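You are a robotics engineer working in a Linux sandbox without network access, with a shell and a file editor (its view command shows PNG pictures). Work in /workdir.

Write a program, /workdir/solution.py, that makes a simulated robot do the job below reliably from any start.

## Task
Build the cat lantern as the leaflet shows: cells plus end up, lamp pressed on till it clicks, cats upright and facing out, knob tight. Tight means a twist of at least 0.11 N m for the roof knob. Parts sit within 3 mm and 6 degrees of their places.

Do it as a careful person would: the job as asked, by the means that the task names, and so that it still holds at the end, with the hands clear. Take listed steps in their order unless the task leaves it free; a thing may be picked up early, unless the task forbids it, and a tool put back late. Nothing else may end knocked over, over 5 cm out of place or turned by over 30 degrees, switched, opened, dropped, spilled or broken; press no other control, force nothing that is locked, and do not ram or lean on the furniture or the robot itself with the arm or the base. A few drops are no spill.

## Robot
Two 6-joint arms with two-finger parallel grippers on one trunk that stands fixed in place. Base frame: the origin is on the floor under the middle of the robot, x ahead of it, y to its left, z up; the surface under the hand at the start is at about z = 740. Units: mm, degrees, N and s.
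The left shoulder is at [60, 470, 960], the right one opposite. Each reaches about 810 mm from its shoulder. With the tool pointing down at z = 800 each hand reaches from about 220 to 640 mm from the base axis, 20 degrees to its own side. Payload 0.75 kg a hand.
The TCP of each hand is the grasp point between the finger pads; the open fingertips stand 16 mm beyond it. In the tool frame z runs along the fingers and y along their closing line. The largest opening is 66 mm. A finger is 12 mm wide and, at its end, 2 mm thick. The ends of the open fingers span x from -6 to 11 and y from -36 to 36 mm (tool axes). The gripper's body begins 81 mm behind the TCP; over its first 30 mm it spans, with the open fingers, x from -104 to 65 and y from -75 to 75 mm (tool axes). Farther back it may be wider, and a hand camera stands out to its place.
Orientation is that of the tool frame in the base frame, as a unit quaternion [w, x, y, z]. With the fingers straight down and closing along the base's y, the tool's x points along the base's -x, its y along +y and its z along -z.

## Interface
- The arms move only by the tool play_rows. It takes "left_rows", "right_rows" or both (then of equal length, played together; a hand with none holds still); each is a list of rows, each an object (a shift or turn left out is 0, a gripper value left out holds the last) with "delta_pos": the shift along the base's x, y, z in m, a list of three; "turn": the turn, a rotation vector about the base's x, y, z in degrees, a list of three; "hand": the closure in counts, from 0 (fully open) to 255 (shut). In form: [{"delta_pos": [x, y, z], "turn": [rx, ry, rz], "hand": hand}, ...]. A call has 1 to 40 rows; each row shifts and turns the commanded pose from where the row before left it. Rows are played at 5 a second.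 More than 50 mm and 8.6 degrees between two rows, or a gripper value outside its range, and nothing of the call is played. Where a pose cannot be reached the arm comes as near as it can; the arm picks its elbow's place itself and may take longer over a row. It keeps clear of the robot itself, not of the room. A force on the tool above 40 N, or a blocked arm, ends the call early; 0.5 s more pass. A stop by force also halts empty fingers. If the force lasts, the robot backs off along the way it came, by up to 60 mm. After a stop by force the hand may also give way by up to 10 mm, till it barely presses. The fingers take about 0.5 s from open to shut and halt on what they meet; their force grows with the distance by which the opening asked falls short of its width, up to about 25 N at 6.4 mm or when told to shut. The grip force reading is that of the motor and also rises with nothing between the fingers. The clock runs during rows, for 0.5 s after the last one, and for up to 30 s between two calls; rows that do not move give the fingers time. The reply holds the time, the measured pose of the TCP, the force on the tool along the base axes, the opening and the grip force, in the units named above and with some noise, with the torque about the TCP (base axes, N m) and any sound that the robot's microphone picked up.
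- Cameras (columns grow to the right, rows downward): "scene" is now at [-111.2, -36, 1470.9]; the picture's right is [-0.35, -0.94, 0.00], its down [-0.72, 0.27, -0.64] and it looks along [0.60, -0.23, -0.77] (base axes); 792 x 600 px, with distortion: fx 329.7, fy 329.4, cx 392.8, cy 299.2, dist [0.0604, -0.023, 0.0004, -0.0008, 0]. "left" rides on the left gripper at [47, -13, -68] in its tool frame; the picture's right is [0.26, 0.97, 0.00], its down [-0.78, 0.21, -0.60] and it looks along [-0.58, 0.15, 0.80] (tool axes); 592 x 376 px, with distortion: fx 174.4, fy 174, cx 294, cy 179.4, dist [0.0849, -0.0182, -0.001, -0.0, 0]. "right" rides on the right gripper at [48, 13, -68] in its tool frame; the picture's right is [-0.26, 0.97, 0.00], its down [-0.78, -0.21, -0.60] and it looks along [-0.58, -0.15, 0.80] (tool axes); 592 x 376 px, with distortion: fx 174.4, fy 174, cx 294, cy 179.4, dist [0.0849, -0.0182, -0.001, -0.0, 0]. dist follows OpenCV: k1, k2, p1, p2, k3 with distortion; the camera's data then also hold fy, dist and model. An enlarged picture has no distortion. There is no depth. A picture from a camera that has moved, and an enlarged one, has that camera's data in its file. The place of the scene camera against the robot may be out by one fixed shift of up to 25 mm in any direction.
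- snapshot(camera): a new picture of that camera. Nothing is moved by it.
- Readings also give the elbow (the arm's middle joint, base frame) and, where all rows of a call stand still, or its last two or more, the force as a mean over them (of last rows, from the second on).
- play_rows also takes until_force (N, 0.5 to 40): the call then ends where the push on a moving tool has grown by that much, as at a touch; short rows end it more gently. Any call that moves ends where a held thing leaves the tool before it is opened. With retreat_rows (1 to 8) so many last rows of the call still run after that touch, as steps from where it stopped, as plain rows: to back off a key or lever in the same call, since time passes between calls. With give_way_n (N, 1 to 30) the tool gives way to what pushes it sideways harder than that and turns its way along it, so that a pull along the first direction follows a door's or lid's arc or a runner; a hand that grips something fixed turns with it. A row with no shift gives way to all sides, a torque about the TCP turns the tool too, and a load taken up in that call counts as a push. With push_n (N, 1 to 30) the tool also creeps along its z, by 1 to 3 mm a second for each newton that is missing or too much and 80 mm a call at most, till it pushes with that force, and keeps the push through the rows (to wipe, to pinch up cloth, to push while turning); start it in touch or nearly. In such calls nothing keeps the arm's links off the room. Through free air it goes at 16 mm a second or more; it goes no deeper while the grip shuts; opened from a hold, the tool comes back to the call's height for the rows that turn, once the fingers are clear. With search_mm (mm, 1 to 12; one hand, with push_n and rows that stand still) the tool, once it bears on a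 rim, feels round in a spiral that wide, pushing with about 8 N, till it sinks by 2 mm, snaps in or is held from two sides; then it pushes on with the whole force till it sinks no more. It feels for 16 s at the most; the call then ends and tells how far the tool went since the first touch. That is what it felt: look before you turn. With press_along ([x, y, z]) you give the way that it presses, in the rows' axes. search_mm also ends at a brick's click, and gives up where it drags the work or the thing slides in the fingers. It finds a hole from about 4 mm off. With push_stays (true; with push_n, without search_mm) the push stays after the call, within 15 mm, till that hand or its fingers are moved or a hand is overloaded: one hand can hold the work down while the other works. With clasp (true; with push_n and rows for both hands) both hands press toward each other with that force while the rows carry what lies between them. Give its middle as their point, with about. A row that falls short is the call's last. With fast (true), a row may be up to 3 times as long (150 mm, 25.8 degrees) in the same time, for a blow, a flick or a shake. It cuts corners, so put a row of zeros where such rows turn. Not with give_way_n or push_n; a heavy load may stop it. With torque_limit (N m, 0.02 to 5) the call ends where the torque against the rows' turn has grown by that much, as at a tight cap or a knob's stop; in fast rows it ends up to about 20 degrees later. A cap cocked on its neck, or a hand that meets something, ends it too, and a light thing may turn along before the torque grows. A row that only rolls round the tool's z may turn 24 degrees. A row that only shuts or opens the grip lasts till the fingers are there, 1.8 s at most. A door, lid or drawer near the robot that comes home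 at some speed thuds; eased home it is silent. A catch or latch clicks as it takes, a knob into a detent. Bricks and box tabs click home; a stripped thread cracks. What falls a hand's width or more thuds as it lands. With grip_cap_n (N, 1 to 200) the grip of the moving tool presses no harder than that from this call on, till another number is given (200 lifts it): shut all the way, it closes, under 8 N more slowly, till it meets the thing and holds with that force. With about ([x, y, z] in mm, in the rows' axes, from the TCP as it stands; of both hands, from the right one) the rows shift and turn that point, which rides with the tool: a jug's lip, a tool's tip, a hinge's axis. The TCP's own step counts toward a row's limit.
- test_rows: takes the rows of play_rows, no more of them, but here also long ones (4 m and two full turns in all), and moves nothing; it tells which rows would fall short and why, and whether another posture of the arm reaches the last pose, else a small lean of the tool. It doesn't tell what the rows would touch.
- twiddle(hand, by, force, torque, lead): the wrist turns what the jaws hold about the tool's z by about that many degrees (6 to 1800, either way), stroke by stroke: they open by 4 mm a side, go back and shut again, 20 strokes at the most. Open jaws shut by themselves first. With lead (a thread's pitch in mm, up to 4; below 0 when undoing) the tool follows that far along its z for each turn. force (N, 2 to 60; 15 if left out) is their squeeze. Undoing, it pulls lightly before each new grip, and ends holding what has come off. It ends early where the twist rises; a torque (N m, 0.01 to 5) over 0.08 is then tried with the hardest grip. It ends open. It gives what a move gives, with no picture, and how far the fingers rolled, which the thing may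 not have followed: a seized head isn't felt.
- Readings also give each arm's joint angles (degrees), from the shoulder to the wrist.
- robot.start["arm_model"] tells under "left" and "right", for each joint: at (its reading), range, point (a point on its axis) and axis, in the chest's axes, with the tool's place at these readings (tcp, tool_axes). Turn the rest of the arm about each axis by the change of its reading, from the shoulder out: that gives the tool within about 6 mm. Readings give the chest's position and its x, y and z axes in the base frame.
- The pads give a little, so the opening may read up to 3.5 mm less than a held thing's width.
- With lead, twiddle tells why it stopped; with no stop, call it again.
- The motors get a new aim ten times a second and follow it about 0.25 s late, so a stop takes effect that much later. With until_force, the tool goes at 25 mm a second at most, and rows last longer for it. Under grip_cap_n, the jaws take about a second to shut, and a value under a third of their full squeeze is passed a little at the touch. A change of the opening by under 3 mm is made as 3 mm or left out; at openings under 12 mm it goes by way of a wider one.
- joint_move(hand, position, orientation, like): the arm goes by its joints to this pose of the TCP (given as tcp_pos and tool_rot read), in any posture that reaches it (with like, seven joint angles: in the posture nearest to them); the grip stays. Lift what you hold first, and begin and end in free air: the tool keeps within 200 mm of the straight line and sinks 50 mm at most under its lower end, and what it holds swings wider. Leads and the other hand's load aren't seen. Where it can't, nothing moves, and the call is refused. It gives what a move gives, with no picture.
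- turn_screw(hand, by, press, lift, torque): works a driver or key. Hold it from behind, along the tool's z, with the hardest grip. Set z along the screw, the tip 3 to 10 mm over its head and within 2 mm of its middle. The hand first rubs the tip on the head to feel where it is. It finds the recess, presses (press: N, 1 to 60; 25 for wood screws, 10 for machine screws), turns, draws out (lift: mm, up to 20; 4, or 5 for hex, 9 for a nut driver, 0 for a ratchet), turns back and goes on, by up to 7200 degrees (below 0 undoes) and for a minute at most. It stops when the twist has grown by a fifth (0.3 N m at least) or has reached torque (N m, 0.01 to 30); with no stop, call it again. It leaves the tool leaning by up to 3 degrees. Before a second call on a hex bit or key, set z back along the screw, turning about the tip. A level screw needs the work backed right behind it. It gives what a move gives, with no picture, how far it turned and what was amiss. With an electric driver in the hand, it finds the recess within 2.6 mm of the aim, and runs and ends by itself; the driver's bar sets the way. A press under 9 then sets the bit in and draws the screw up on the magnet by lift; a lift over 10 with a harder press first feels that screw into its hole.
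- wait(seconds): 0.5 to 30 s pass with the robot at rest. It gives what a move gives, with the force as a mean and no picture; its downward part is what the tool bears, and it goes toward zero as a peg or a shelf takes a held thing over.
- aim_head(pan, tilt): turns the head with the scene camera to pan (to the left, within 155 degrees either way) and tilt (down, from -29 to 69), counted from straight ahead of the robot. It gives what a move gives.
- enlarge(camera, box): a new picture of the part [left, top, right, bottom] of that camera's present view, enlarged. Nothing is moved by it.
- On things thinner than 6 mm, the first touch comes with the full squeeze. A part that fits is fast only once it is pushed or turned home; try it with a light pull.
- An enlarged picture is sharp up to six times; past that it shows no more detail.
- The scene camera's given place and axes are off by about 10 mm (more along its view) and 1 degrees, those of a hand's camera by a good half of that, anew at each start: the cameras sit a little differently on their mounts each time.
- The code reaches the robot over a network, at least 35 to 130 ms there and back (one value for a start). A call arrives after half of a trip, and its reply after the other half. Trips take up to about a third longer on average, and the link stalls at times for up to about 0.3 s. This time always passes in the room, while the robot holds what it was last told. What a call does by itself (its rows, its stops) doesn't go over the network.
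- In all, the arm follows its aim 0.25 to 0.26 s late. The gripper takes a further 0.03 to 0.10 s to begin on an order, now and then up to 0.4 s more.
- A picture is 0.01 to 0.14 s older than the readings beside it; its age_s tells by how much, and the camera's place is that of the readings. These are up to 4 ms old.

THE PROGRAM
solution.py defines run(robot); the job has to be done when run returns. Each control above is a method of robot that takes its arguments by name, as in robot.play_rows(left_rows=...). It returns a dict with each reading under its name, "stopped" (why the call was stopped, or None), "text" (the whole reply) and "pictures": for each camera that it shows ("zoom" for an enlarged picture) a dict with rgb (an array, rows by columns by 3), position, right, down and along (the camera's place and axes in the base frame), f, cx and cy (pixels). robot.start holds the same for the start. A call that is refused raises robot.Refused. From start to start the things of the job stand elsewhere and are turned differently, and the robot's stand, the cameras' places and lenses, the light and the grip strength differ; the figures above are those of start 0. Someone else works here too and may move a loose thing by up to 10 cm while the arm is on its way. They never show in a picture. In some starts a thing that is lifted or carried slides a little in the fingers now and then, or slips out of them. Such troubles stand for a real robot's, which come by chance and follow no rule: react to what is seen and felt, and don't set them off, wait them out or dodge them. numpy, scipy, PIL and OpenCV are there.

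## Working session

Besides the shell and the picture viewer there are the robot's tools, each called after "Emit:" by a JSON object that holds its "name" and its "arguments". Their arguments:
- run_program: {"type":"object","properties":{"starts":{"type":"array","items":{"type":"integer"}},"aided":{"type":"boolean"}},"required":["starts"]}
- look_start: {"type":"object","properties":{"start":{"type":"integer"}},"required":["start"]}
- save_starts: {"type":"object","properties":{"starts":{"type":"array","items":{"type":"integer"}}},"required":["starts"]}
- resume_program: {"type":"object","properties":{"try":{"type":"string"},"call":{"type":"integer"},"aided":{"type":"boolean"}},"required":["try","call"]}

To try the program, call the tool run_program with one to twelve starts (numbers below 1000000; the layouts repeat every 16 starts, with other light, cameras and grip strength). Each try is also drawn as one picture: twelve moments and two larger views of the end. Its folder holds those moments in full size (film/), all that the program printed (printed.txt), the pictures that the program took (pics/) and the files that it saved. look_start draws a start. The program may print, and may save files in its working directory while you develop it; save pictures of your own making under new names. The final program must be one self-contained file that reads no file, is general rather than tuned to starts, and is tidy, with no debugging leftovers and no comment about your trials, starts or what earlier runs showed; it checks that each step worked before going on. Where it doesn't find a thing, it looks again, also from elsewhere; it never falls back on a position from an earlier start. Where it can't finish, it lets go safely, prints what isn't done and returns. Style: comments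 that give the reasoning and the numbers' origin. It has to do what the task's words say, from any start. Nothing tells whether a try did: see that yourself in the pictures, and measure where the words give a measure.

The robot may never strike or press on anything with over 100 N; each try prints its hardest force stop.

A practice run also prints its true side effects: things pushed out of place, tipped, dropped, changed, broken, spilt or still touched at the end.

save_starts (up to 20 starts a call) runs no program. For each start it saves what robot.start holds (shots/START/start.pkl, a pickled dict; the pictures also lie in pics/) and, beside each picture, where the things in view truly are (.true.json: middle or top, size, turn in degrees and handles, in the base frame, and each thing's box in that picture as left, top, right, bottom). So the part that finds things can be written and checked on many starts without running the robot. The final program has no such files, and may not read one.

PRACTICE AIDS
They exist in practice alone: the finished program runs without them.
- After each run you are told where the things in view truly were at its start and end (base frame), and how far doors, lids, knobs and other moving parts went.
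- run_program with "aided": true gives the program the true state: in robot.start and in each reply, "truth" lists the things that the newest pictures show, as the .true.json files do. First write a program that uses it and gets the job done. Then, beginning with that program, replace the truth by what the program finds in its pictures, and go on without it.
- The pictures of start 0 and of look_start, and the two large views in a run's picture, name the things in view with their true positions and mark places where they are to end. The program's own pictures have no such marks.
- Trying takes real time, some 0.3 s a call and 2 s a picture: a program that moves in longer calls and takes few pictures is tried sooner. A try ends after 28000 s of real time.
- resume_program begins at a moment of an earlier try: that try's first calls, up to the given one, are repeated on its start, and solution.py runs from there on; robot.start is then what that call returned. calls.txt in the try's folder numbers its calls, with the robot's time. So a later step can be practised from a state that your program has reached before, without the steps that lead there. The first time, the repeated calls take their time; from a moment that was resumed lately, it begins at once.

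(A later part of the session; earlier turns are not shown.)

```bash
cd /workdir && cat src/45_hand.py src/50_room.py src/52_parts.py src/55_finding.py
```

```text
# ---------------------------------------------------------------- an arm

SAG = np.array([0, 0.13, 0.17, 0.8, 0.8, 0.8])       # degrees that a joint gives per N m
PLAY = np.array([0.2, 0.8, 0.45, 0.2, 0.22, 0.2])    # degrees that friction leaves it behind its command
WIDEST = 66.0
# What is unknown of an arm at first: the zeros of its joints, its shoulder's place against the
# board (as far as the scene camera is off) and its camera's place on the hand.
DOUBT = np.array([0.6, 0.6, 0.6, 2.5, 2.5, 2.5, 15, 15, 5, 0.3, 0.3, 1.5, 5, 5, 5, 0.6, 0.6, 0.6])
SCATTER = spread(0.4, 0.15)                          # what a calibrated arm is still off by


def quaternion_pose(position, q):
    return pose(position, Rotation.from_quat(np.roll(q, -1)).as_matrix())


def camera_pose(picture):
    axes = np.array([picture['right'], picture['down'], picture['along']]).T
    return pose(picture['position'], Rotation.from_matrix(axes).as_matrix())


class Arm:
    """An arm, its calibration against the board, and moves that allow for its soft joints."""

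    def __init__(self, robot, side):
        self.robot, self.side = robot, side
        self.sign = 1 if side == 'left' else -1
        self.shoulder = at(60, 470 * self.sign, 960)
        self.stand = self.shoulder
        self.errors, self.doubt, self.sightings = np.zeros(18), np.diag(DOUBT ** 2), []
        self.local = np.eye(4)
        self.tool = Frame(np.eye(4))
        self.lens = inv(self.reading(robot.start)) @ camera_pose(robot.start['pictures'][side])
        self.camera = Frame(self.lens, parent=self.tool)
        self.fingers = [Frame(np.eye(4), parent=self.tool, shape=shape) for shape in FINGERS]
        self.forearm = Frame(np.eye(4), shape=LOWER_ARM)
        self.body = [*self.fingers, Frame(np.eye(4), parent=self.tool, shape=PALMS[side]), self.forearm]
        self.read(robot.start)
        self.bias, self.play = np.zeros(6), PLAY.copy()
        self.sent = chain(self.q - SAG * weight_on_joints(self.q))[0]

    def reading(self, reply):
        return quaternion_pose(reply[self.side + '_tcp_pos'], reply[self.side + '_tool_rot'])

    def read(self, reply):
        """Takes the readings.  Joint angles and tool pose are both rounded, so they are averaged."""
        q = np.delete(reply[self.side + '_joint angles'], 2) * np.array([-self.sign, 1, 1] * 2)
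        q[5] *= -self.sign
        T, told = chain(q)[0], inv(self.shoulder) @ self.reading(reply)
        J = leverage(q, T[:3, 3])
        miss = np.r_[told[:3, 3] - T[:3, 3], turn_of(told @ inv(T))]
        self.q = q + np.linalg.solve(J.T @ J + 2 * np.eye(6), J.T @ miss)
        self.width = reply[self.side + '_gripper_width']
        self.force = np.array(reply[self.side + '_ft_force'])
        self.update()

    def update(self):
        self.tool.T = self.tool_at(self.q)
        self.camera.T = nudged(self.lens, self.errors[12:])
        for finger, way in zip(self.fingers, (1, -1)):
            finger.T = at(y=way * self.width / 2)
        self.forearm.T = self.tool.T @ self.wrist(self.q)

    def wrist(self, q):
        """The forearm's end in the tool's frame."""
        q = q + self.errors[:6]
        return pose(-HAND * Z, about(2, -q[..., 5]) @ about(1, -q[..., 4]))

    def base(self):
        return self.local @ nudged(self.stand, self.errors[6:12])

    def tool_at(self, q):
        """Where the tool truly is, in the board's frame, at these joint readings."""
        return self.base() @ chain(q + self.errors[:6])[0]

    def joints(self, T):
        return joints_for(inv(self.base()) @ T) - self.errors[:6]

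    def camera_at(self, q):
        """The camera's pose at these readings, and how it changes with each of the errors."""
        T = chain(q + self.errors[:6])[0] @ nudged(self.lens, self.errors[12:])
        J = np.kron(np.eye(2), T[:3, :3].T) @ leverage(q + self.errors[:6], T[:3, 3])
        return nudged(self.stand, self.errors[6:12]) @ T, np.c_[J, transfer(T), np.eye(6)]

    def tool_doubt(self):
        J = transfer(inv(self.camera.T)) @ self.camera_at(self.q)[1]
        return J @ self.doubt @ J.T + SCATTER

    def calibrate(self):
        """Adds the tool's pose as just measured, and finds the errors that explain all such poses."""
        J = transfer(self.camera.T)
        self.sightings.append((self.q, self.camera.place(), np.linalg.inv(J @ (self.tool.cov + SCATTER) @ J.T)))
        for _ in range(3):
            information, pull = np.diag(DOUBT ** -2), -self.errors / DOUBT ** 2
            for q, seen, weight in self.sightings:
                T, J = self.camera_at(q)
                miss = change_of(T, seen)
                weight = weight / (1 + miss @ weight @ miss / 12)
                information, pull = information + J.T @ weight @ J, pull + J.T @ weight @ miss
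            self.doubt = np.linalg.inv(information)
            self.errors = self.errors + self.doubt @ pull
        self.local = np.eye(4)
        self.update()

    def follow(self, path, learn=True, **options):
        """Moves through these joint readings, a row for each, and returns the last reply.

        Each joint is commanded ahead by its play.  The last row takes that back: a joint
        left straining against its friction would creep on.
        """
        path = np.array([self.q, *path])
        last = len(path) - 1
        commands = []
        for k in [*range(1, last + 1), last]:
            way = np.clip((path[min(k + 1, last)] - path[max(k - 2, 0)]) / 0.05, -1, 1)
            rest = path[k] - SAG * weight_on_joints(path[k]) + self.bias
            commands.append(rest + self.play * way)
        reply = self.send([chain(q)[0] for q in commands + [commands[-1], rest]], **options)
        if learn and not reply['stopped']:
            miss = np.clip(path[-1] - self.q, -1, 1) * (np.abs(way) > 0.9)
            self.bias += 0.55 * miss
            self.play = np.clip(self.play + 0.2 * miss * way, 0.5 * PLAY, 1.6 * PLAY)
        return reply

    def send(self, poses, **options):
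        """Plays rows that take the commanded pose through these poses of the shoulder's frame."""
        rows = []
        for T in poses:
            shift, swing = T[:3, 3] - self.sent[:3, 3], turn_of(T @ inv(self.sent))
            count = int(max(norm(shift) / 49, norm(swing) / 8.5)) + 1
            rows += [{'delta_pos': (shift / count / 1000).tolist(), 'turn': (swing / count).tolist()}] * count
            self.sent = T
        for start in range(0, len(rows), 40):
            reply = self.robot.play_rows(**{self.side + '_rows': rows[start:start + 40]}, **options)
            self.read(reply)
            if reply['stopped']:
                self.sent = chain(self.q - SAG * weight_on_joints(self.q) + self.bias)[0]
                break
        return reply

    def swing(self, stops):
        """Goes by the joints through these joint readings, nearly as fast as rows may."""
        path, q = [], self.q
        for goal in stops:
            probes = [chain(p)[0] for p in np.linspace(q, goal, 9)]
            steps = np.array([change_of(a, b) for a, b in zip(probes, probes[1:])])
            count = int(8 * max(norm(steps[:, :3], axis=1).max() / 42, norm(steps[:, 3:], axis=1).max() / 8)) + 1
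            path += list(np.linspace(q, goal, count + 1)[1:])
            q = goal
        # The last two rows are halved, so that the arm does not swing past its goal.
        before = ([self.q] + path)[-2]
        return self.follow(path[:-1] + [0.4 * before + 0.6 * q, 0.1 * before + 0.9 * q, q])

    def slide(self, T, pace=15, **options):
        """Goes straight to a tool pose, by pace mm a row."""
        change = change_of(self.tool.T, T)
        count = int(max(norm(change[:3]) / pace, norm(change[3:]) / 4)) + 1
        return self.follow([self.joints(nudged(self.tool.T, change * k / count)) for k in range(1, count + 1)],
                           **options)

    def grip(self, width):
        """Sets the opening; 0 shuts the fingers with their full force."""
        counts = int(np.clip(round(255 * (1 - width / WIDEST)), 0, 255))
        reply = self.robot.play_rows(**{self.side + '_rows': [{'hand': counts}]})
        self.read(reply)
        return reply
# ---------------------------------------------------------------- keeping clear

def sprinkled(shape, gap):
    """Points all over a shape, about gap mm apart."""
    points = []
    for a, b, c in shape.triangles:
        steps = np.linspace(0, 1, int(2 * max(norm(b - a), norm(c - a), norm(c - b)) / gap) + 2)
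        u, v = (w[np.add.outer(steps, steps) < 1.001, None] for w in np.meshgrid(steps, steps))
        points.append(a + u * (b - a) + v * (c - a))
    points = np.concatenate([shape.triangles.reshape(-1, 3), *points])
    return points[np.unique(np.floor(points / gap), axis=0, return_index=True)[1]]


TIP_POINTS = sprinkled(FINGERS[0], 3)
TIP_POINTS = TIP_POINTS[TIP_POINTS[:, 2] > -16]
ROOT_POINTS = sprinkled(FINGERS[0], 8)
ROOT_POINTS = ROOT_POINTS[ROOT_POINTS[:, 2] < -14]
PALM_POINTS = {side: sprinkled(shape, 12) for side, shape in PALMS.items()}
FOREARM_POINTS = sprinkled(LOWER_ARM, 22)


def hand_points(side, width):
    """Points on the fingers' ends, on their roots and on the rest of the hand."""
    pairs = [np.r_[p + Y * width / 2, p * [1, -1, 1] - Y * width / 2] for p in (TIP_POINTS, ROOT_POINTS)]
    return [*pairs, PALM_POINTS[side]]


class Room:
    """The height of what stands on the table, on a millimetre grid in the board's frame."""

    CORNER, SIZE = np.array([-480, -760]), (900, 1520)

    def __init__(self, things):
        heights = np.full(self.SIZE[::-1], TABLE_Z, np.float32)
        triangles = np.concatenate([carry(t.place(), t.shape.triangles) for t in things])
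        triangles = triangles[np.cross(triangles[:, 1] - triangles[:, 0], triangles[:, 2] - triangles[:, 0])[:, 2] > 1e-6]
        spots = np.round((triangles[..., :2] - self.CORNER) * 16).astype(np.int32)
        tops = triangles[..., 2].max(1)
        for k in np.argsort(tops):
            cv2.fillConvexPoly(heights, spots[k], float(tops[k]), cv2.LINE_8, 4)
        self.grown = {0: heights}

    def height(self, points, margin=0):
        """The greatest height within margin mm of each point."""
        if margin not in self.grown:
            less = max(m for m in self.grown if m < margin)
            disc = cv2.getStructuringElement(cv2.MORPH_ELLIPSE, (2 * (margin - less) + 1,) * 2)
            self.grown[margin] = cv2.dilate(self.grown[less], disc)
        u, v = (np.clip((points[..., k] - self.CORNER[k] + 0.5).astype(np.int32), 0, self.SIZE[k] - 1) for k in (0, 1))
        return self.grown[margin][v, u]

    def clear(self, poses, points, margin):
        """For each pose, whether these points of its frame stay margin mm beside everything, or half that over it."""
        poses = poses.astype(np.float32)
        placed = np.float32(points) @ poses[:, :3, :3].transpose(0, 2, 1) + poses[:, None, :3, 3]
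        return (placed[..., 2] > self.height(placed, margin) + margin / 2).all(1)

    def takes_hand(self, poses, side, width, margins):
        """For each tool pose, whether the fingers' ends, their roots and the palm keep their margins."""
        good = np.ones(len(poses), bool)
        for points, margin in zip(hand_points(side, width), margins):
            good[good] = self.clear(poses[good], points, margin)
        return good
# ---------------------------------------------------------------- the kinds of parts

ALL_ROUND = [*range(-165, 181, 15), -7, 7]
FROM_ABOVE = [*range(-30, 31, 15), -7, 7]


def pinches(point, width, tilts, yaws=(0,), cost=0):
    """Grips at a point of a part: the tool's pose in the part's frame, the width and a cost.

    The fingers close along the part's y, turned by a yaw; at tilt 0 they come from above.
    """
    turns = np.array([about(2, yaw) @ about(1, 180 - tilt) for yaw in yaws for tilt in tilts])
    return [(G, width, cost) for G in pose(point - turns @ PINCH, turns)]


class Kind:
    """A shape, how often it repeats in a turn about its z, and the ways to lie and to be held.

    From the height entry over its seat it may first touch the lantern; from caught down it is
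    guided.  It may be let go at any of the heights in drops.
    """

    def __init__(self, name, shape, folds, rests, grips, entry, caught, drops=(0,)):
        self.name, self.shape, self.entry, self.caught, self.drops = name, shape, entry, caught, drops
        self.points = sprinkled(shape, 3)
        self.turns = pose(R=about(2, np.arange(folds) * 360 / folds))
        self.rests = [about(2, yaw) @ about(1, tilt) for tilt, yaws in rests for yaw in yaws]
        self.grips, self.widths, self.costs = (np.array(column) for column in zip(*grips))


class Part(Frame):
    def __init__(self, kind, T):
        super().__init__(T, shape=kind.shape)
        self.kind, self.points, self.seated, self.width = kind, kind.points, False, None

    def middle(self):
        return carry(self.place(), self.shape.middle)


CELLS = Kind('cell', CELL, 24, [(0, [0]), (90, range(0, 360, 15))],
             [g for z in (40, 25, 10) for g in pinches(Z * z, 14, ALL_ROUND)], 18, 13)
LAMPS = Kind('lamp', LAMP, 24, [(0, [0]), (148, range(0, 360, 30))],
             pinches(Z * 14.7, 20, FROM_ABOVE) + pinches(Z * 6.3, 45.5, ALL_ROUND, cost=2), 8.1, 3)
DIFFUSERS = Kind('diffuser', DIFFUSER, 24, [(0, [0]), (180, [0]), (90, range(0, 360, 20))],
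                 pinches(Z * 9, 27, ALL_ROUND), 11.3, 5)
POSTS = Kind('post', POST, 3, [(90, range(0, 360, 10))],
             [g for z in (74, 50, 26) for g in pinches(Z * z, 17, ALL_ROUND, range(0, 120, 15))], 11.2, 6)
PANELS = Kind('panel', PANEL, 1, [(90, range(0, 360, 10)), (-90, range(0, 360, 10))],
              [g for y, z in ((0, 61), (-12, 62), (12, 62), (-14, 44), (14, 44), (-14, 26), (14, 26))
               for g in pinches(Y * y + Z * z, 3, ALL_ROUND + [-52, -37, -22, 22, 37, 52], (90, -90), abs(y) / 30)], 80, 66, (0, 8, 16))
FRAMES = Kind('top frame', FRAME, 6, [(0, range(0, 60, 5))],
              pinches(X * CORNER * np.cos(30 * RAD) + Z * 5.5, 10, FROM_ABOVE, (90, -90)), 6.9, 2)
ROOFS = Kind('roof', ROOF, 6, [(0, range(0, 60, 5))], pinches(Z * 41.5, 27.7, FROM_ABOVE, [30]), 6.8, 2)
KNOBS = Kind('knob', KNOB, 24, [(0, [0]), (180, [0]), (90, range(0, 360, 20)), (68, range(0, 360, 20))],
             pinches(Z * 17.5, 26.8, ALL_ROUND), 9, 6)

# The leaflet's steps: the parts' poses in the finished lantern.  A panel's cat is on its -x face.
STEPS = [(CELLS, [at(yaw=120 * k) @ at(CUP, 0, 8.5) for k in range(3)]),
         (LAMPS, [at(z=58.5)]),
         (DIFFUSERS, [at(z=67.4)]),
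         (POSTS, [at(yaw=30 + 60 * k) @ at(CORNER, 0, 9.4) for k in range(6)]),
         (PANELS, [at(yaw=60 * k) @ at(CORNER * np.cos(30 * RAD), 0, SILL, 180) for k in range(6)]),
         (FRAMES, [at(z=93.4)]),
         (ROOFS, [at(z=94.6)]),
         (KNOBS, [at(z=141.6)])]


def kit_in_holders():
    """The parts that come in holders of their own.  The panels lean back in their racks' play."""
    return [Part(FRAMES, at(*FRAME_REST)), *(Part(POSTS, at(*p, 1, -90)) for p in POST_HOLDERS),
            *(Part(PANELS, pose((*p, 0.3), turn(Y * 2.3))) for p in PANEL_RACKS)]
# ---------------------------------------------------------------- finding loose parts
# Edges that no known thing explains mark the spots.  There each way that a part can lie is
# tried against the edges, and the best guesses are fitted and checked for their colours.

SEARCHED = (-250, 185, -480, 540)     # the table's near part, from its edge to the leaflet: x, x, y, y
# How far light and shade move a colour: its brightness, red against green and green against
# blue, as logarithms.  The cells' glossy blue mirrors the wood, and the diffuser glows.
SHADING = {BLUE: (0.5, 0.3, 0.33), WHITE: (0.3, 0.08, 0.12), AMBER: (0.35, 0.2, 0.25), GOLD: (0.4, 0.12, 0.2),
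           BROWN: (0.25, 0.1, 0.14), YELLOW: (0.3, 0.1, 0.2), CREAM: (0.3, 0.08, 0.13), BLACK: (0.5, 0.15, 0.2),
           ORANGE: (0.3, 0.15, 0.2)}


def doubt_at(part, shift, angle):
    """A part's covariance from deviations along and about the board's axes, at the part's middle."""
    J = transfer(inv(pose(part.middle())) @ part.place())
    return J @ spread(shift, angle) @ J.T


def sightings(views, part, most=3):
    """The views that show a part largest."""
    sizes = [v.f / carry(inv(v.camera.place()), part.middle())[2] * v.inside(v.project(part.middle()), -10) for v in views]
    return [views[k] for k in np.argsort(sizes)[::-1][:most] if sizes[k] > 0]


def hues(rgb):
    level = np.log(np.asarray(rgb, float) + 12)
    return np.stack([level.mean(-1), level[..., 0] - level[..., 1], level[..., 1] - level[..., 2]], -1)


def shown(view, spots, thing, others):
    """Which of these pixels show the thing, and the colours that it has there."""
    triangles, owners = view.surfaces([thing] + [t for t in others if t is not thing] + view.covers)
    owners = np.r_[owners, [[-1, 0]]][view.cast(triangles, spots)[1]]
    mine = owners[:, 0] == 0
    return spots[mine], thing.shape.colours[owners[mine, 1]]


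def note_light(view, board, others):
    """Notes the colour of a view's light, which the board's wood shows."""
    spots = np.stack(np.meshgrid(np.arange(8, view.size[0], 16), np.arange(8, view.size[1], 16)), -1).reshape(-1, 2)
    spots, colours = shown(view, spots, board, others)
    spots = spots[(colours == WOOD).all(1)]
    if len(spots) >= 20:
        view.light = hues(np.percentile(view.read(view.smooth, spots), 60, axis=0)) - hues(WOOD)
    return view


def colour_match(views, part, others):
    """How well the pictures have the part's colours where it should show: 0 to 1."""
    misses = {}
    for view in views:
        corners = view.project(carry(part.place(), part.points[::5]))
        spots = np.stack(np.meshgrid(*np.linspace(corners.min(0), corners.max(0), 22).T), -1).reshape(-1, 2)
        spots, colours = shown(view, spots[view.inside(spots)], part, others)
        for colour, leeway in SHADING.items():
            mine = spots[(colours == colour).all(1)]
            if len(mine) > 5:
                miss = (np.median(hues(view.read(view.smooth, mine)), 0) - view.light - hues(colour)) / leeway
                misses.setdefault(colour, []).append(miss @ miss)
    return np.exp(-np.mean([np.median(m) for m in misses.values()]) / 12) if misses else 0


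def stray_spots(view, known):
    """Pixels round which a view has many edges that the known things do not explain."""
    view.edge_distances()
    explained = cv2.dilate(view.covered(view.covers), np.ones((9, 9), np.uint8))
    for spot in np.round(Outline(view, known, [], most=20000).pixels).astype(int):
        cv2.circle(explained, tuple(spot.tolist()), 4, 1, -1)
    v, u = np.nonzero(view.found & (explained == 0))
    slope = norm(np.hypot(view.gx[v, u], view.gy[v, u]), axis=1)
    ground = view.on_level(np.c_[u, v], 10)
    mm = carry(inv(view.camera.place()), ground)[:, 2] / view.f
    x0, x1, y0, y1 = SEARCHED
    length = np.histogram2d(ground[:, 0], ground[:, 1], [np.arange(x0, x1, 3), np.arange(y0, y1, 3)],
                            weights=np.clip(mm, 0, 1.5) * slope / (slope + 8 * view.faint))[0]
    length = cv2.GaussianBlur(length.astype(np.float32), (0, 0), 2.7) * 46
    spots = []
    while length.max() > 4 and len(spots) < 60:
        i, j = np.unravel_index(length.argmax(), length.shape)
        spots.append(view.project([x0 + 3 * i + 1.5, y0 + 3 * j + 1.5, 10]))
        cv2.circle(length, (int(j), int(i)), 6, 0, -1)
    return spots


def coloured(view, spot, kind):
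    """Whether one of a kind's colours shows within 15 mm of a pixel."""
    grid = np.stack(np.meshgrid(*[np.arange(-15, 16, 2)] * 2, 0), -1).reshape(-1, 3)
    seen = hues(view.read(view.smooth, view.project(view.on_level(spot, 10) + grid))) - view.light
    return any((norm((seen - hues(colour)) / leeway, axis=1) < 1.7).mean() > 0.03
               for colour, leeway in SHADING.items() if (kind.shape.colours == colour).all(1).any())


def guesses(kind, view, spot):
    """The ways that a part of this kind can lie under a pixel: level, or leaning on the board's edge."""
    near = 6 + 0.8 * kind.shape.radius
    for R in kind.rests:
        turned = (kind.points - kind.shape.middle) @ R.T
        for level, lean in ((0, 0), (TABLE_Z, 0), (TABLE_Z, 16), (TABLE_Z, 34)):
            middle = view.on_level(spot, level - turned[:, 2].min())
            beyond = np.abs(middle[:2]) - [BOARD_X, BOARD_Y]
            if lean:
                sides = np.flatnonzero((np.abs(beyond) < near) & (beyond.max() < near) & (R[2, 2] > 0.9))
                tilts = [turn(np.cross(Z, np.eye(3)[k] * np.sign(middle[k])) * lean) for k in sides]
            else:
                tilts = [np.eye(3)] if (beyond.max() > -5 if level else beyond.max() < near) else []
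            for tilt in tilts:
                middle = view.on_level(spot, level - (turned @ tilt[2]).min())
                part = Part(kind, pose(middle, tilt @ R) @ pose(-kind.shape.middle))
                rocking = 6 if lean else 0.7 if abs(R[2, 2]) > 0.99 else 3
                part.cov = doubt_at(part, (2, 2, 2 if lean else 0.3), (rocking, rocking, 6))
                yield part


def slid_to_edges(part, view):
    """Slides a guess over the table to where its outline fits best; returns how much that stands out."""
    outline = Outline(view, [part], [], most=45, whole=True)
    if len(outline.pixels) < 12:
        return 0
    middle = part.middle()
    scale = view.f / carry(inv(view.camera.place()), middle)[2]
    step = max(1, round(1.1 * scale))
    reach = int(min(0.7 * part.shape.radius + 4, 26) * scale / step)
    offsets = np.arange(-reach, reach + 1) * step
    way = np.round(np.arctan2(outline.normal[:, 1], outline.normal[:, 0]) * 8 / np.pi).astype(int) % 8
    u, v = (np.clip(outline.pixels[:, k, None].astype(int) + offsets, 0, view.size[k] - 1) for k in (0, 1))
    near = view.edge_distances()[way[:, None, None], v[:, :, None], u[:, None]] / max(1.3, 1.1 * scale)
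    score = (1 / (1 + near * near)).mean(0)
    i, j = np.unravel_index(score.argmax(), score.shape)
    part.T = shifted(part.T, view.on_level(view.project(middle) + offsets[[j, i]], middle[2]) - middle)
    return score.max() - score.mean()


def rests(part, room, slack):
    """Whether a part could lie there, give or take slack mm: inside nothing, and borne under its middle."""
    points = carry(part.place(), part.points)
    if (points[:, 2] < room.height(points) - slack).mean() > 0.1:
        return False
    borne = points[points[:, 2] < room.height(points, 2) + slack, :2] - part.middle()[:2]
    return len(borne) > 0 and max(borne.min(0).max(), -borne.max(0).min()) < 3 + slack


def overlap(part, other):
    gaps = cKDTree(carry(other.place(), other.points)).query(carry(part.place(), part.points))[0]
    return (gaps < 3).mean() > 0.1


def identify(wanted, searched, views, known, least):
    """Finds parts of the wanted kinds in the searched views; the other views help to check them."""
    room = Room(known)
    spots = [(view, spot) for view in searched for spot in stray_spots(view, known)]
    rated = []
    for kind in dict.fromkeys(wanted):
        slid = [(slid_to_edges(part, view), part, view) for view, spot in spots if coloured(view, spot, kind)
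                for part in guesses(kind, view, spot)]
        tried = []
        for _, part, view in sorted(slid, key=lambda guess: -guess[0])[:300]:
            first = np.r_[part.middle(), 15 * part.T[:3, 2]]
            if any(norm(first - other) < 3 for other in tried) or not rests(part, room, 6):
                continue
            if colour_match([view], part, known) < 0.4:
                continue
            tried.append(first)
            best = [view] + sightings([v for v in views if v is not view], part, 2)
            agree, count, _ = fit(best, [part], [part], known)
            # Few edge points may agree by chance, so they count for less; and most parts stand upright.
            rating = (agree * count / (count + 40) * colour_match(best, part, known) * rests(part, room, 2.5)
                      * (1 if part.T[2, 2] > 0.7 else 0.95))
            #dbg part.note=(agree,count,colour_match(best, part, known))
            rated.append((rating, part))
            if len(tried) >= 8 + 4 * wanted.count(kind):
                break
    found, wanted = [], list(wanted)
    for rating, part in sorted(rated, key=lambda guess: -guess[0]):
        #dbg part.rating=rating; ALL.append(part)
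        if rating > least and part.kind in wanted and not any(overlap(part, other) for other in found):
            found.append(part)
            wanted.remove(part.kind)
    return found
```

```bash
cd /workdir && cat src/60_bench.py src/65_planning.py
```

```text
# ---------------------------------------------------------------- looking and moving at the bench

class Trouble(Exception):
    """A step did not work."""


UPRIGHT = pose(R=turn(Y * 180))                  # the tool pointing straight down


def pointing(azimuth, tilt, roll=0):
    """The tool's axes when it leans out by tilt toward azimuth, rolled about its own z."""
    return about(2, azimuth) @ about(1, 180 - tilt) @ about(2, roll)


class Bench:
    """The robot, the board before it and the things that are known to be there."""

    def __init__(self, robot):
        self.robot = robot
        self.arms = [Arm(robot, 'right'), Arm(robot, 'left')]
        self.eye = Frame(np.eye(4))
        self.deck = Frame(np.eye(4), shape=DECK)
        self.board, self.base = Frame(at(), shape=BOARD), Frame(at(), shape=BASE)
        self.leaflet = Frame(at(*LEAFLET_REST), shape=WEDGE)
        self.parts = kit_in_holders()

    def other(self, arm):
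        return self.arms[arm is self.arms[0]]

    def solids(self):
        return [self.board, self.base, self.deck, *self.parts, *self.arms[0].body, *self.arms[1].body]

    def room(self, without=(), besides=()):
        things = [p for p in self.parts if p.parent is None and p not in without]
        return Room([self.board, self.base, self.deck, self.leaflet, *things, *besides])

    def look(self, arm, points=None, most=6):
        """A picture from an arm's camera, or the scene camera, enlarged on these points."""
        name, camera = (arm.side, arm.camera) if arm else ('scene', self.eye)
        lens = self.robot.start['pictures'][name]
        size = np.array(lens['rgb'].shape[1::-1])
        middle, half = size / 2, size / 2
        if points is not None:
            seen = carry(inv(camera.place()), points)
            flat = np.clip(seen[:, :2] / np.maximum(seen[:, 2:], 1), -2, 2)
            pixels = flat * (1 + lens['dist'][0] * (flat ** 2).sum(1, keepdims=True)) * lens['f']
            pixels = np.clip(pixels + [lens['cx'], lens['cy']], 0, size)
            half = half * np.clip(((np.ptp(pixels, axis=0) + 12) / size).max(), 1 / most, 1)
            middle = np.clip((pixels.min(0) + pixels.max(0)) / 2, half, size - half)
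        reply = self.robot.enlarge(camera=name, box=np.round(np.r_[middle - half, middle + half]).astype(int).tolist())
        return View(reply['pictures']['zoom'], camera)

    def rest_joints(self, arm):
        """Beside the board's end and high over it, where the arm hides nothing from the scene camera."""
        return joints_for(pose((235, 20 * arm.sign, 110), pointing(0, 10)))

    def rest(self, arm):
        if np.abs(arm.q - self.rest_joints(arm)).max() > 3:
            self.travel(arm, self.rest_joints(arm))

    def passable(self, arm, path, room, crowd):
        """Whether the arm and what it holds keep clear along these joint readings."""
        poses = np.array([arm.tool_at(q) for q in path])
        tips, roots, palm = hand_points(arm.side, arm.width)
        load = [carry(p.T, p.points) for p in self.parts if p.parent is arm.tool]
        forearms = np.array([T @ arm.wrist(q) for T, q in zip(poses, path)])
        bodies = [(poses, np.concatenate([tips[::3], roots, *load]), 4), (poses, palm, 6), (forearms, FOREARM_POINTS, 10)]
        # Fast rows cut corners, so away from its ends the path needs a wider berth.
        gone = norm(poses[:, None, :3, 3] - poses[[0, -1], :3, 3], axis=2).min(1)
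        for frames, points, margin in bodies:
            if not (room.clear(frames[1:], points, margin).all() and room.clear(frames[gone > 45], points, 18).all()):
                return False
            placed = points[::3] @ frames[:, :3, :3].transpose(0, 2, 1) + frames[:, None, :3, 3]
            gaps = crowd.query(placed, distance_upper_bound=41)[0].min(1)
            if (gaps < np.clip(gone * 0.6, 10, 40))[1:].any():
                return False
        return True

    def travel(self, arm, goal):
        """Takes an arm to these joint readings: straight if it can, else over the things or round them."""
        room, other = self.room(), self.other(arm)
        crowd = cKDTree(np.concatenate(
            [carry(other.tool.T, np.concatenate(hand_points(other.side, other.width))),
             carry(other.forearm.T, FOREARM_POINTS),
             *(carry(p.place(), p.points) for p in self.parts if p.parent is other.tool)]))

        def moved(q, rise, back):
            T = arm.tool_at(q)
            for inward in range(0, 200, 15):
                near = arm.joints(shifted(T, Z * rise - T[:3, 2] * back - inward * heading(q[0])))
                if near[2] > LOWEST[2]:
                    break
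            return np.clip(near, LOWEST, HIGHEST)

        routes = [[goal]]
        for rise, back in ((50, 0), (0, 70), (100, 0), (50, 120), (160, 0)):
            first, last = moved(arm.q, rise, back), moved(goal, rise, back)
            routes += [[first, goal], [last, goal], [first, last, goal]]
        routes += [[first, self.rest_joints(arm), last, goal] for first, last, _ in routes[3::3]]
        for stops in routes:
            legs = zip([arm.q] + stops, stops)
            path = np.concatenate([np.linspace(a, b, int(np.abs((b - a) * [9, 9, 7, 4, 4, 2]).max() / 14) + 2) for a, b in legs])
            if self.passable(arm, path, room, crowd):
                #dbg dbg('travel',arm.side,len(stops),goal)
                if arm.swing(stops)['stopped']:
                    raise Trouble(f'the {arm.side} arm met something on its way')
                return
        raise Trouble(f'no clear way for the {arm.side} arm')

    def find_board(self):
        """Clears the view, and finds the board with the scene camera."""
        for arm in self.arms:
            arm.swing([self.rest_joints(arm)])
        self.robot.aim_head(pan=0, tilt=50)
        for _ in range(3):
            picture = self.robot.enlarge(camera='scene', box=[132, 90, 660, 490])['pictures']['zoom']
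            # The search spans 220 mm round the middle of both arms' reach, over a table 740 mm high.
            self.eye.T = at(-430, 60, TABLE_Z - 740) @ camera_pose(picture)
            things = [self.board, self.base, *self.parts]
            if register(View(picture, self.eye), self.eye, things, [], 220) > 0.45:
                break
        else:
            raise Trouble('the board with the kit is not in view')
        self.deck.T = self.eye.T @ inv(camera_pose(picture))
        self.deck.T = at(*self.deck.T[:2, 3], TABLE_Z - 740, bearing(self.deck.T[:, 0]))
        for arm in self.arms:
            arm.stand = self.deck.T @ arm.shoulder
            arm.update()

    def calibrate(self, arm):
        """Looks at the board with the wrist in several postures; returns the views."""
        things, views = [self.board, self.base, *self.parts], []
        aim = np.array([10, 190, 20] if arm.sign > 0 else [0, -40, 10])
        outward = bearing(aim - arm.stand[:3, 3])
        for aside, tilt, roll in ((0, 25, 0), (0, 45, 75), (50, 40, -20), (-45, 35, 10), (0, 15, -80), (0, 55, -10)):
            R = pointing(outward + aside * arm.sign, tilt, roll)
            poses = np.array([pose(aim - R[:, 2] * far, R) for far in range(150, 330, 15)])
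            good = (room_in_joints(arm.joints(poses)) > 0) & self.room().takes_hand(poses, arm.side, WIDEST, (60, 60, 60))
            if not good.any():
                continue
            self.travel(arm, arm.joints(poses[good][0]))
            view = self.look(arm, carry(pose(aim), np.r_[np.eye(3), -np.eye(3)] * [130, 130, 20]), most=1.6)
            if views:
                arm.tool.cov = arm.tool_doubt()
                agree, _, (arm.tool.cov,) = fit([view], things, [arm.tool], self.solids())
            else:
                agree = register(view, arm.tool, things, arm.body, 100)
            #dbg dbg('cal',arm.side,agree,change_of(arm.tool_at(arm.q),arm.tool.T)); keep(view,things,self.solids(),'cal')
            if agree > 0.45:
                view.camera = Frame(arm.camera.place())
                views.append(view)
                arm.calibrate()
            arm.update()
        if len(views) < 4:
            raise Trouble(f'the {arm.side} camera does not make out the board')
        self.deck.T = arm.base() @ inv(arm.shoulder)
        return views

    def settle(self, arm, goal, point=PINCH, within=0.4, tries=5):
        """Corrects the tool's pose till a point of it is within so many mm of its aim, sideways."""
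        for _ in range(tries + 1):
            miss = carry(goal, point) - carry(arm.tool.T, point)
            #dbg dbg('settle',miss,change_of(arm.tool.T,goal)[3:],arm.joints(goal)-arm.q)
            if norm(miss * [1, 1, 0.3]) < within and norm(change_of(arm.tool.T, goal)[3:]) < 0.6 or _ == tries:
                return norm(miss)
            arm.slide(goal)

    def vantage(self, arm, point, eyes):
        """Joint readings that put an arm's camera at one of these places, with the point in plain view."""
        outward = bearing(point - arm.stand[:3, 3])
        turns = np.array([pointing(outward + aside, tilt, roll) for aside in (0, -40, 40, -90, 90)
                          for tilt in range(0, 80, 15) for roll in range(-150, 151, 30)])
        poses = np.tile(np.eye(4), (len(eyes), len(turns), 1, 1))
        poses[..., :3, :3] = turns
        poses[..., :3, 3] = np.array(eyes)[:, None] - turns @ arm.camera.T[:3, 3]
        poses = poses.reshape(-1, 4, 4)
        # The fingers fill the picture's lower part, so the point should show well above its middle.
        lenses = poses @ arm.camera.T
        seen = unit(((point - lenses[:, :3, 3])[:, None] @ lenses[:, :3, :3])[:, 0])
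        aslant = np.arccos(seen @ unit(np.array([0, -0.42, 1]))) / RAD
        q = arm.joints(poses)
        cost = aslant + 0.1 * np.abs(q - arm.q).max(1) + 10 * (np.arange(len(poses)) // len(turns))
        good = np.flatnonzero((aslant < 20) & (room_in_joints(q) > 0))
        good = good[self.room().takes_hand(poses[good], arm.side, arm.width, (25, 25, 25))]
        return q[good[np.argmin(cost[good])]] if len(good) else None
# ---------------------------------------------------------------- choosing grips
# The kit lies mostly on the left and the lantern on the right, and with the tool upright
# neither arm reaches both.  So every grip is rated for each arm where a part lies and where it
# belongs, and a part is passed from hand to hand if no one grip serves for both.

GAP = 12             # the open fingers are this much wider than the part
BACK = 40            # the fingers come and go by this much along their length
PASSING = 6          # what passing a part costs, against about 1 for leaning the tool by 30 degrees


def opened(width):
    """Openings under 12 mm are reached by way of wider ones, so they are not asked for."""
    return np.clip(width + GAP, 15, WIDEST)


def strain(q):
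    """What a posture costs: joints near their ends, and a twisted wrist."""
    slack = room_in_joints(q)
    return np.where(slack > 0, np.maximum(8 - slack, 0) / 6 + (np.abs(q[..., 3]) + np.abs(q[..., 5])) / 300, np.inf)


def effort(arm, room, poses, widths, moves):
    """What it costs to work at each of these tool poses; infinite where the arm cannot.

    moves lists the way there and back as (rise, mm back along the tool, whether the hand is open).
    """
    shape, poses = poses.shape[:-2], poses.reshape(-1, 4, 4)
    widths = np.broadcast_to(widths, shape).ravel()
    legs = [shifted(poses @ at(z=-back), Z * rise) for rise, back, _ in moves]
    q = np.array([arm.joints(leg) for leg in legs])
    cost = strain(q).max(0) + (angle_between(poses[:, :3, 2], -Z) / 30) ** 2
    # Near a straight wrist a short move would whirl the forearm round.
    cost[np.ptp(q, axis=0).max(1) > 40] = np.inf
    for margins, fine in (((2, 4, 8), np.inf), ((3, 6, 12), 1.5), ((5, 9, 16), 0.7)):
        good = np.isfinite(cost)
        for leg, joints, (_, _, is_open) in zip(legs, q, moves):
            for width in np.unique(widths):
                mine = good & (widths == width)
                good[mine] = room.takes_hand(leg[mine], arm.side, opened(width) if is_open else width, margins)
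            good[good] = room.clear(leg[good] @ arm.wrist(joints[good]), FOREARM_POINTS, 16)
        cost[~good] += fine
    return cost.reshape(shape)


def headroom(kind, T, room):
    """How far a part must rise from a pose to be 8 mm clear of everything."""
    points = carry(T, kind.points)
    return max(20, (room.height(points, 8) - points[:, 2]).max() + 8)


def pick_efforts(arm, room, part):
    """The cost of taking a part, for each of its grips and each turn that maps it on itself."""
    kind = part.kind
    rise = headroom(kind, part.T, room)
    moves = [(0, 0, True), (0, BACK / 2, True), (0, BACK, True), (rise / 2, 0, False), (rise, 0, False)]
    return effort(arm, room, part.T @ kind.turns @ kind.grips[:, None], kind.widths[:, None], moves) + kind.costs[:, None]


def place_efforts(arm, room, kind, seat, grips, widths):
    """The cost of seating a part, for each of these grips, each turn and each height of letting go."""
    rise = max(headroom(kind, seat, room), kind.entry + 8)
    poses = seat @ kind.turns @ grips[:, None]
    return np.stack([effort(arm, room, poses, widths[:, None], [
        (rise, 0, False), ((rise + drop) / 2, 0, False), (drop, 0, True), (drop, BACK / 2, True), (drop, BACK, True)])
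        + drop / 10 for drop in kind.drops], -1)


def best_of(costs):
    """The least cost in a table, and where it stands."""
    return costs.min(), np.unravel_index(costs.argmin(), costs.shape)


class Planner:
    """Decides which arm takes which part by which grip, and how it gets to its seat."""

    def __init__(self, bench):
        self.bench = bench

    def seating(self, kind, seat, room):
        """For each arm, what each grip costs at a seat."""
        return {arm: place_efforts(arm, room, kind, seat, kind.grips, kind.widths).min((1, 2)) + kind.costs
                for arm in self.bench.arms}

    def order(self, kind, seats):
        """The seats, each with its costs, in an order that leaves the hand room at all of them.

        It is found backward: the last seat is the one that is easiest with all the others filled.
        """
        seats, ordered = list(seats), []
        spare = [p for p in self.bench.parts if p.kind is kind and not p.seated]
        while seats:
            tables = [self.seating(kind, seat, self.bench.room(spare * bool(ordered == []), [
                Part(kind, other) for other in seats if other is not seat])) for seat in seats]
            last = np.argmin([min(costs.min() for costs in table.values()) for table in tables])
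            ordered.insert(0, (seats.pop(last), tables[last]))
        return ordered

    def hoped(self, kind, seating):
        """For each arm and grip, the cost from holding a part on, if a pass is as easy as it looks."""
        axes = (kind.turns @ kind.grips[:, None])[..., :3, 2]
        apart = np.einsum('ik,jtk->ijt', axes[:, 0], axes).min(2)
        # Two hands need about a right angle between them; with less they seldom fit.
        passing = np.where(apart < 0.5, PASSING + 2.5 * (1 + apart) ** 2, np.inf)
        costs = seating
        for _ in range(2):
            costs = {arm: np.minimum(seating[arm], (passing + costs[self.bench.other(arm)]).min(1)) for arm in seating}
        return costs

    def meeting(self, giver, kind, grip, width, onward):
        """The cheapest pass of a held part: its cost, the giver's tool pose, the taker's grip and its width."""
        bench, taker = self.bench, self.bench.other(giver)
        grips = (kind.turns @ kind.grips[:, None]).reshape(-1, 4, 4)
        widths, cost = (np.repeat(column, len(kind.turns)) for column in (kind.widths, onward))
        near = np.flatnonzero(np.isfinite(cost) & (grips[:, :3, 2] @ grip[:3, 2] < 0.6))
        grips, widths, cost = grips[near], widths[near], cost[near]
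        # The hands meet midway between the shoulders, each from its own side, at any spin about that line.
        across = unit(grips[:, :3, 2] - grip[:3, 2]) * giver.sign
        side = unit(np.cross(across, grips[:, :3, 2] + grip[:3, 2] + 0.01 * grip[:3, 0]))
        middle = (grips[:, :3] @ [*PINCH, 1] + carry(grip, PINCH)) / 2
        spot = [-70, bench.deck.T[1, 3], 200]
        spins = pose(spot, about(1, np.arange(0, 360, 20)))
        places = spins @ inv(pose(middle, np.stack([side, across, np.cross(side, across)], -1)))[:, None]
        room = bench.room()
        tools = {giver: places @ grip, taker: places @ grips[:, None]}
        postures = sum(strain(arm.joints(T)) + np.maximum(T[..., 2, 2], 0) * 4 for arm, T in tools.items())
        postures = postures + strain(taker.joints(tools[taker] @ at(z=-BACK))) / 2
        cost = cost + PASSING + postures.min(1, initial=np.inf) / 2
        hand = [cKDTree(carry(grip, np.concatenate(hand_points(giver.side, w)))) for w in (width, opened(width))]
        best = (np.inf,)
        for k in np.argsort(cost)[:400]:
            if cost[k] >= best[0]:
                break
            # First the taker's open hand comes, then the giver's opens and goes.
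            gap = min(hands_apart(hand[is_given], G, taker.side, w) for is_given, G, w in (
                (0, grips[k], opened(widths[k])), (1, grips[k], widths[k]),
                (0, grips[k] @ at(z=-15), opened(widths[k])), (1, shifted(grips[k], 15 * grip[:3, 2]), widths[k])))
            total = cost[k] + max(7 - gap, 0) / 2
            spin = postures[k].argmin()
            if gap > 3 and total < best[0] and all(
                    room.takes_hand(T[k, spin, None], arm.side, WIDEST, (20, 20, 20))[0] for arm, T in tools.items()):
                best = (total, tools[giver][k, spin], grips[k], widths[k])
        return best

    def choose(self, kind, ordered):
        """The part to take for the first of these seats, the arm, the grip and its width."""
        bench = self.bench
        parts = [p for p in bench.parts if p.kind is kind and not p.seated]
        hopes = [self.hoped(kind, seating) for _, seating in ordered]
        now = [{arm: pick_efforts(arm, room, part) for arm in bench.arms}
               for part, room in ((p, bench.room([p])) for p in parts)]
        # A part that is hemmed in now may be free later, so the later seats count on room all round.
        room = bench.room(parts)
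        later = np.array([[min(min((costs[arm].min(1) + hope[arm]).min() for arm in bench.arms), 50) for hope in hopes]
                          for costs in ({arm: pick_efforts(arm, room, p) for arm in bench.arms} for p in parts)])[:, 1:]
        options = []
        for k, part in enumerate(parts):
            rest = np.delete(later, k, 0)
            rest = rest[linear_sum_assignment(rest)].sum()
            for arm in bench.arms:
                for g, costs in enumerate(now[k][arm]):
                    options.append((rest + costs.min() + hopes[0][arm][g], rest + costs.min(), part, arm, g, costs.argmin()))
        options.sort(key=lambda option: option[0])
        best, onward = (np.inf,), {}
        for hope, cost, part, arm, g, t in options:
            if hope >= best[0] or len(onward) > 30 and np.isfinite(best[0]):
                break
            if (arm, g) not in onward:
                onward[arm, g] = ordered[0][1][arm][g]
                if onward[arm, g] > PASSING:
                    onward[arm, g] = min(onward[arm, g], self.meeting(
                        arm, kind, kind.grips[g], kind.widths[g], hopes[0][bench.other(arm)])[0])
            if cost + onward[arm, g] < best[0]:
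                best = (cost + onward[arm, g], part, arm, kind.turns[t] @ kind.grips[g], kind.widths[g])
        if len(best) == 1:
            raise Trouble(f'no hand can bring a {kind.name} to its place')
        return best[1:]


def hands_apart(other, T, side, width):
    """The least distance from a hand to the points of another.  The palm's points lie far apart, so it needs more."""
    tips, roots, palm = hand_points(side, width)
    gaps = other.query(carry(T, np.concatenate([tips, roots, palm])), distance_upper_bound=22)[0]
    return (np.minimum(gaps, 22) - np.repeat([0, 4, 12], [len(tips), len(roots), len(palm)])).min()
```

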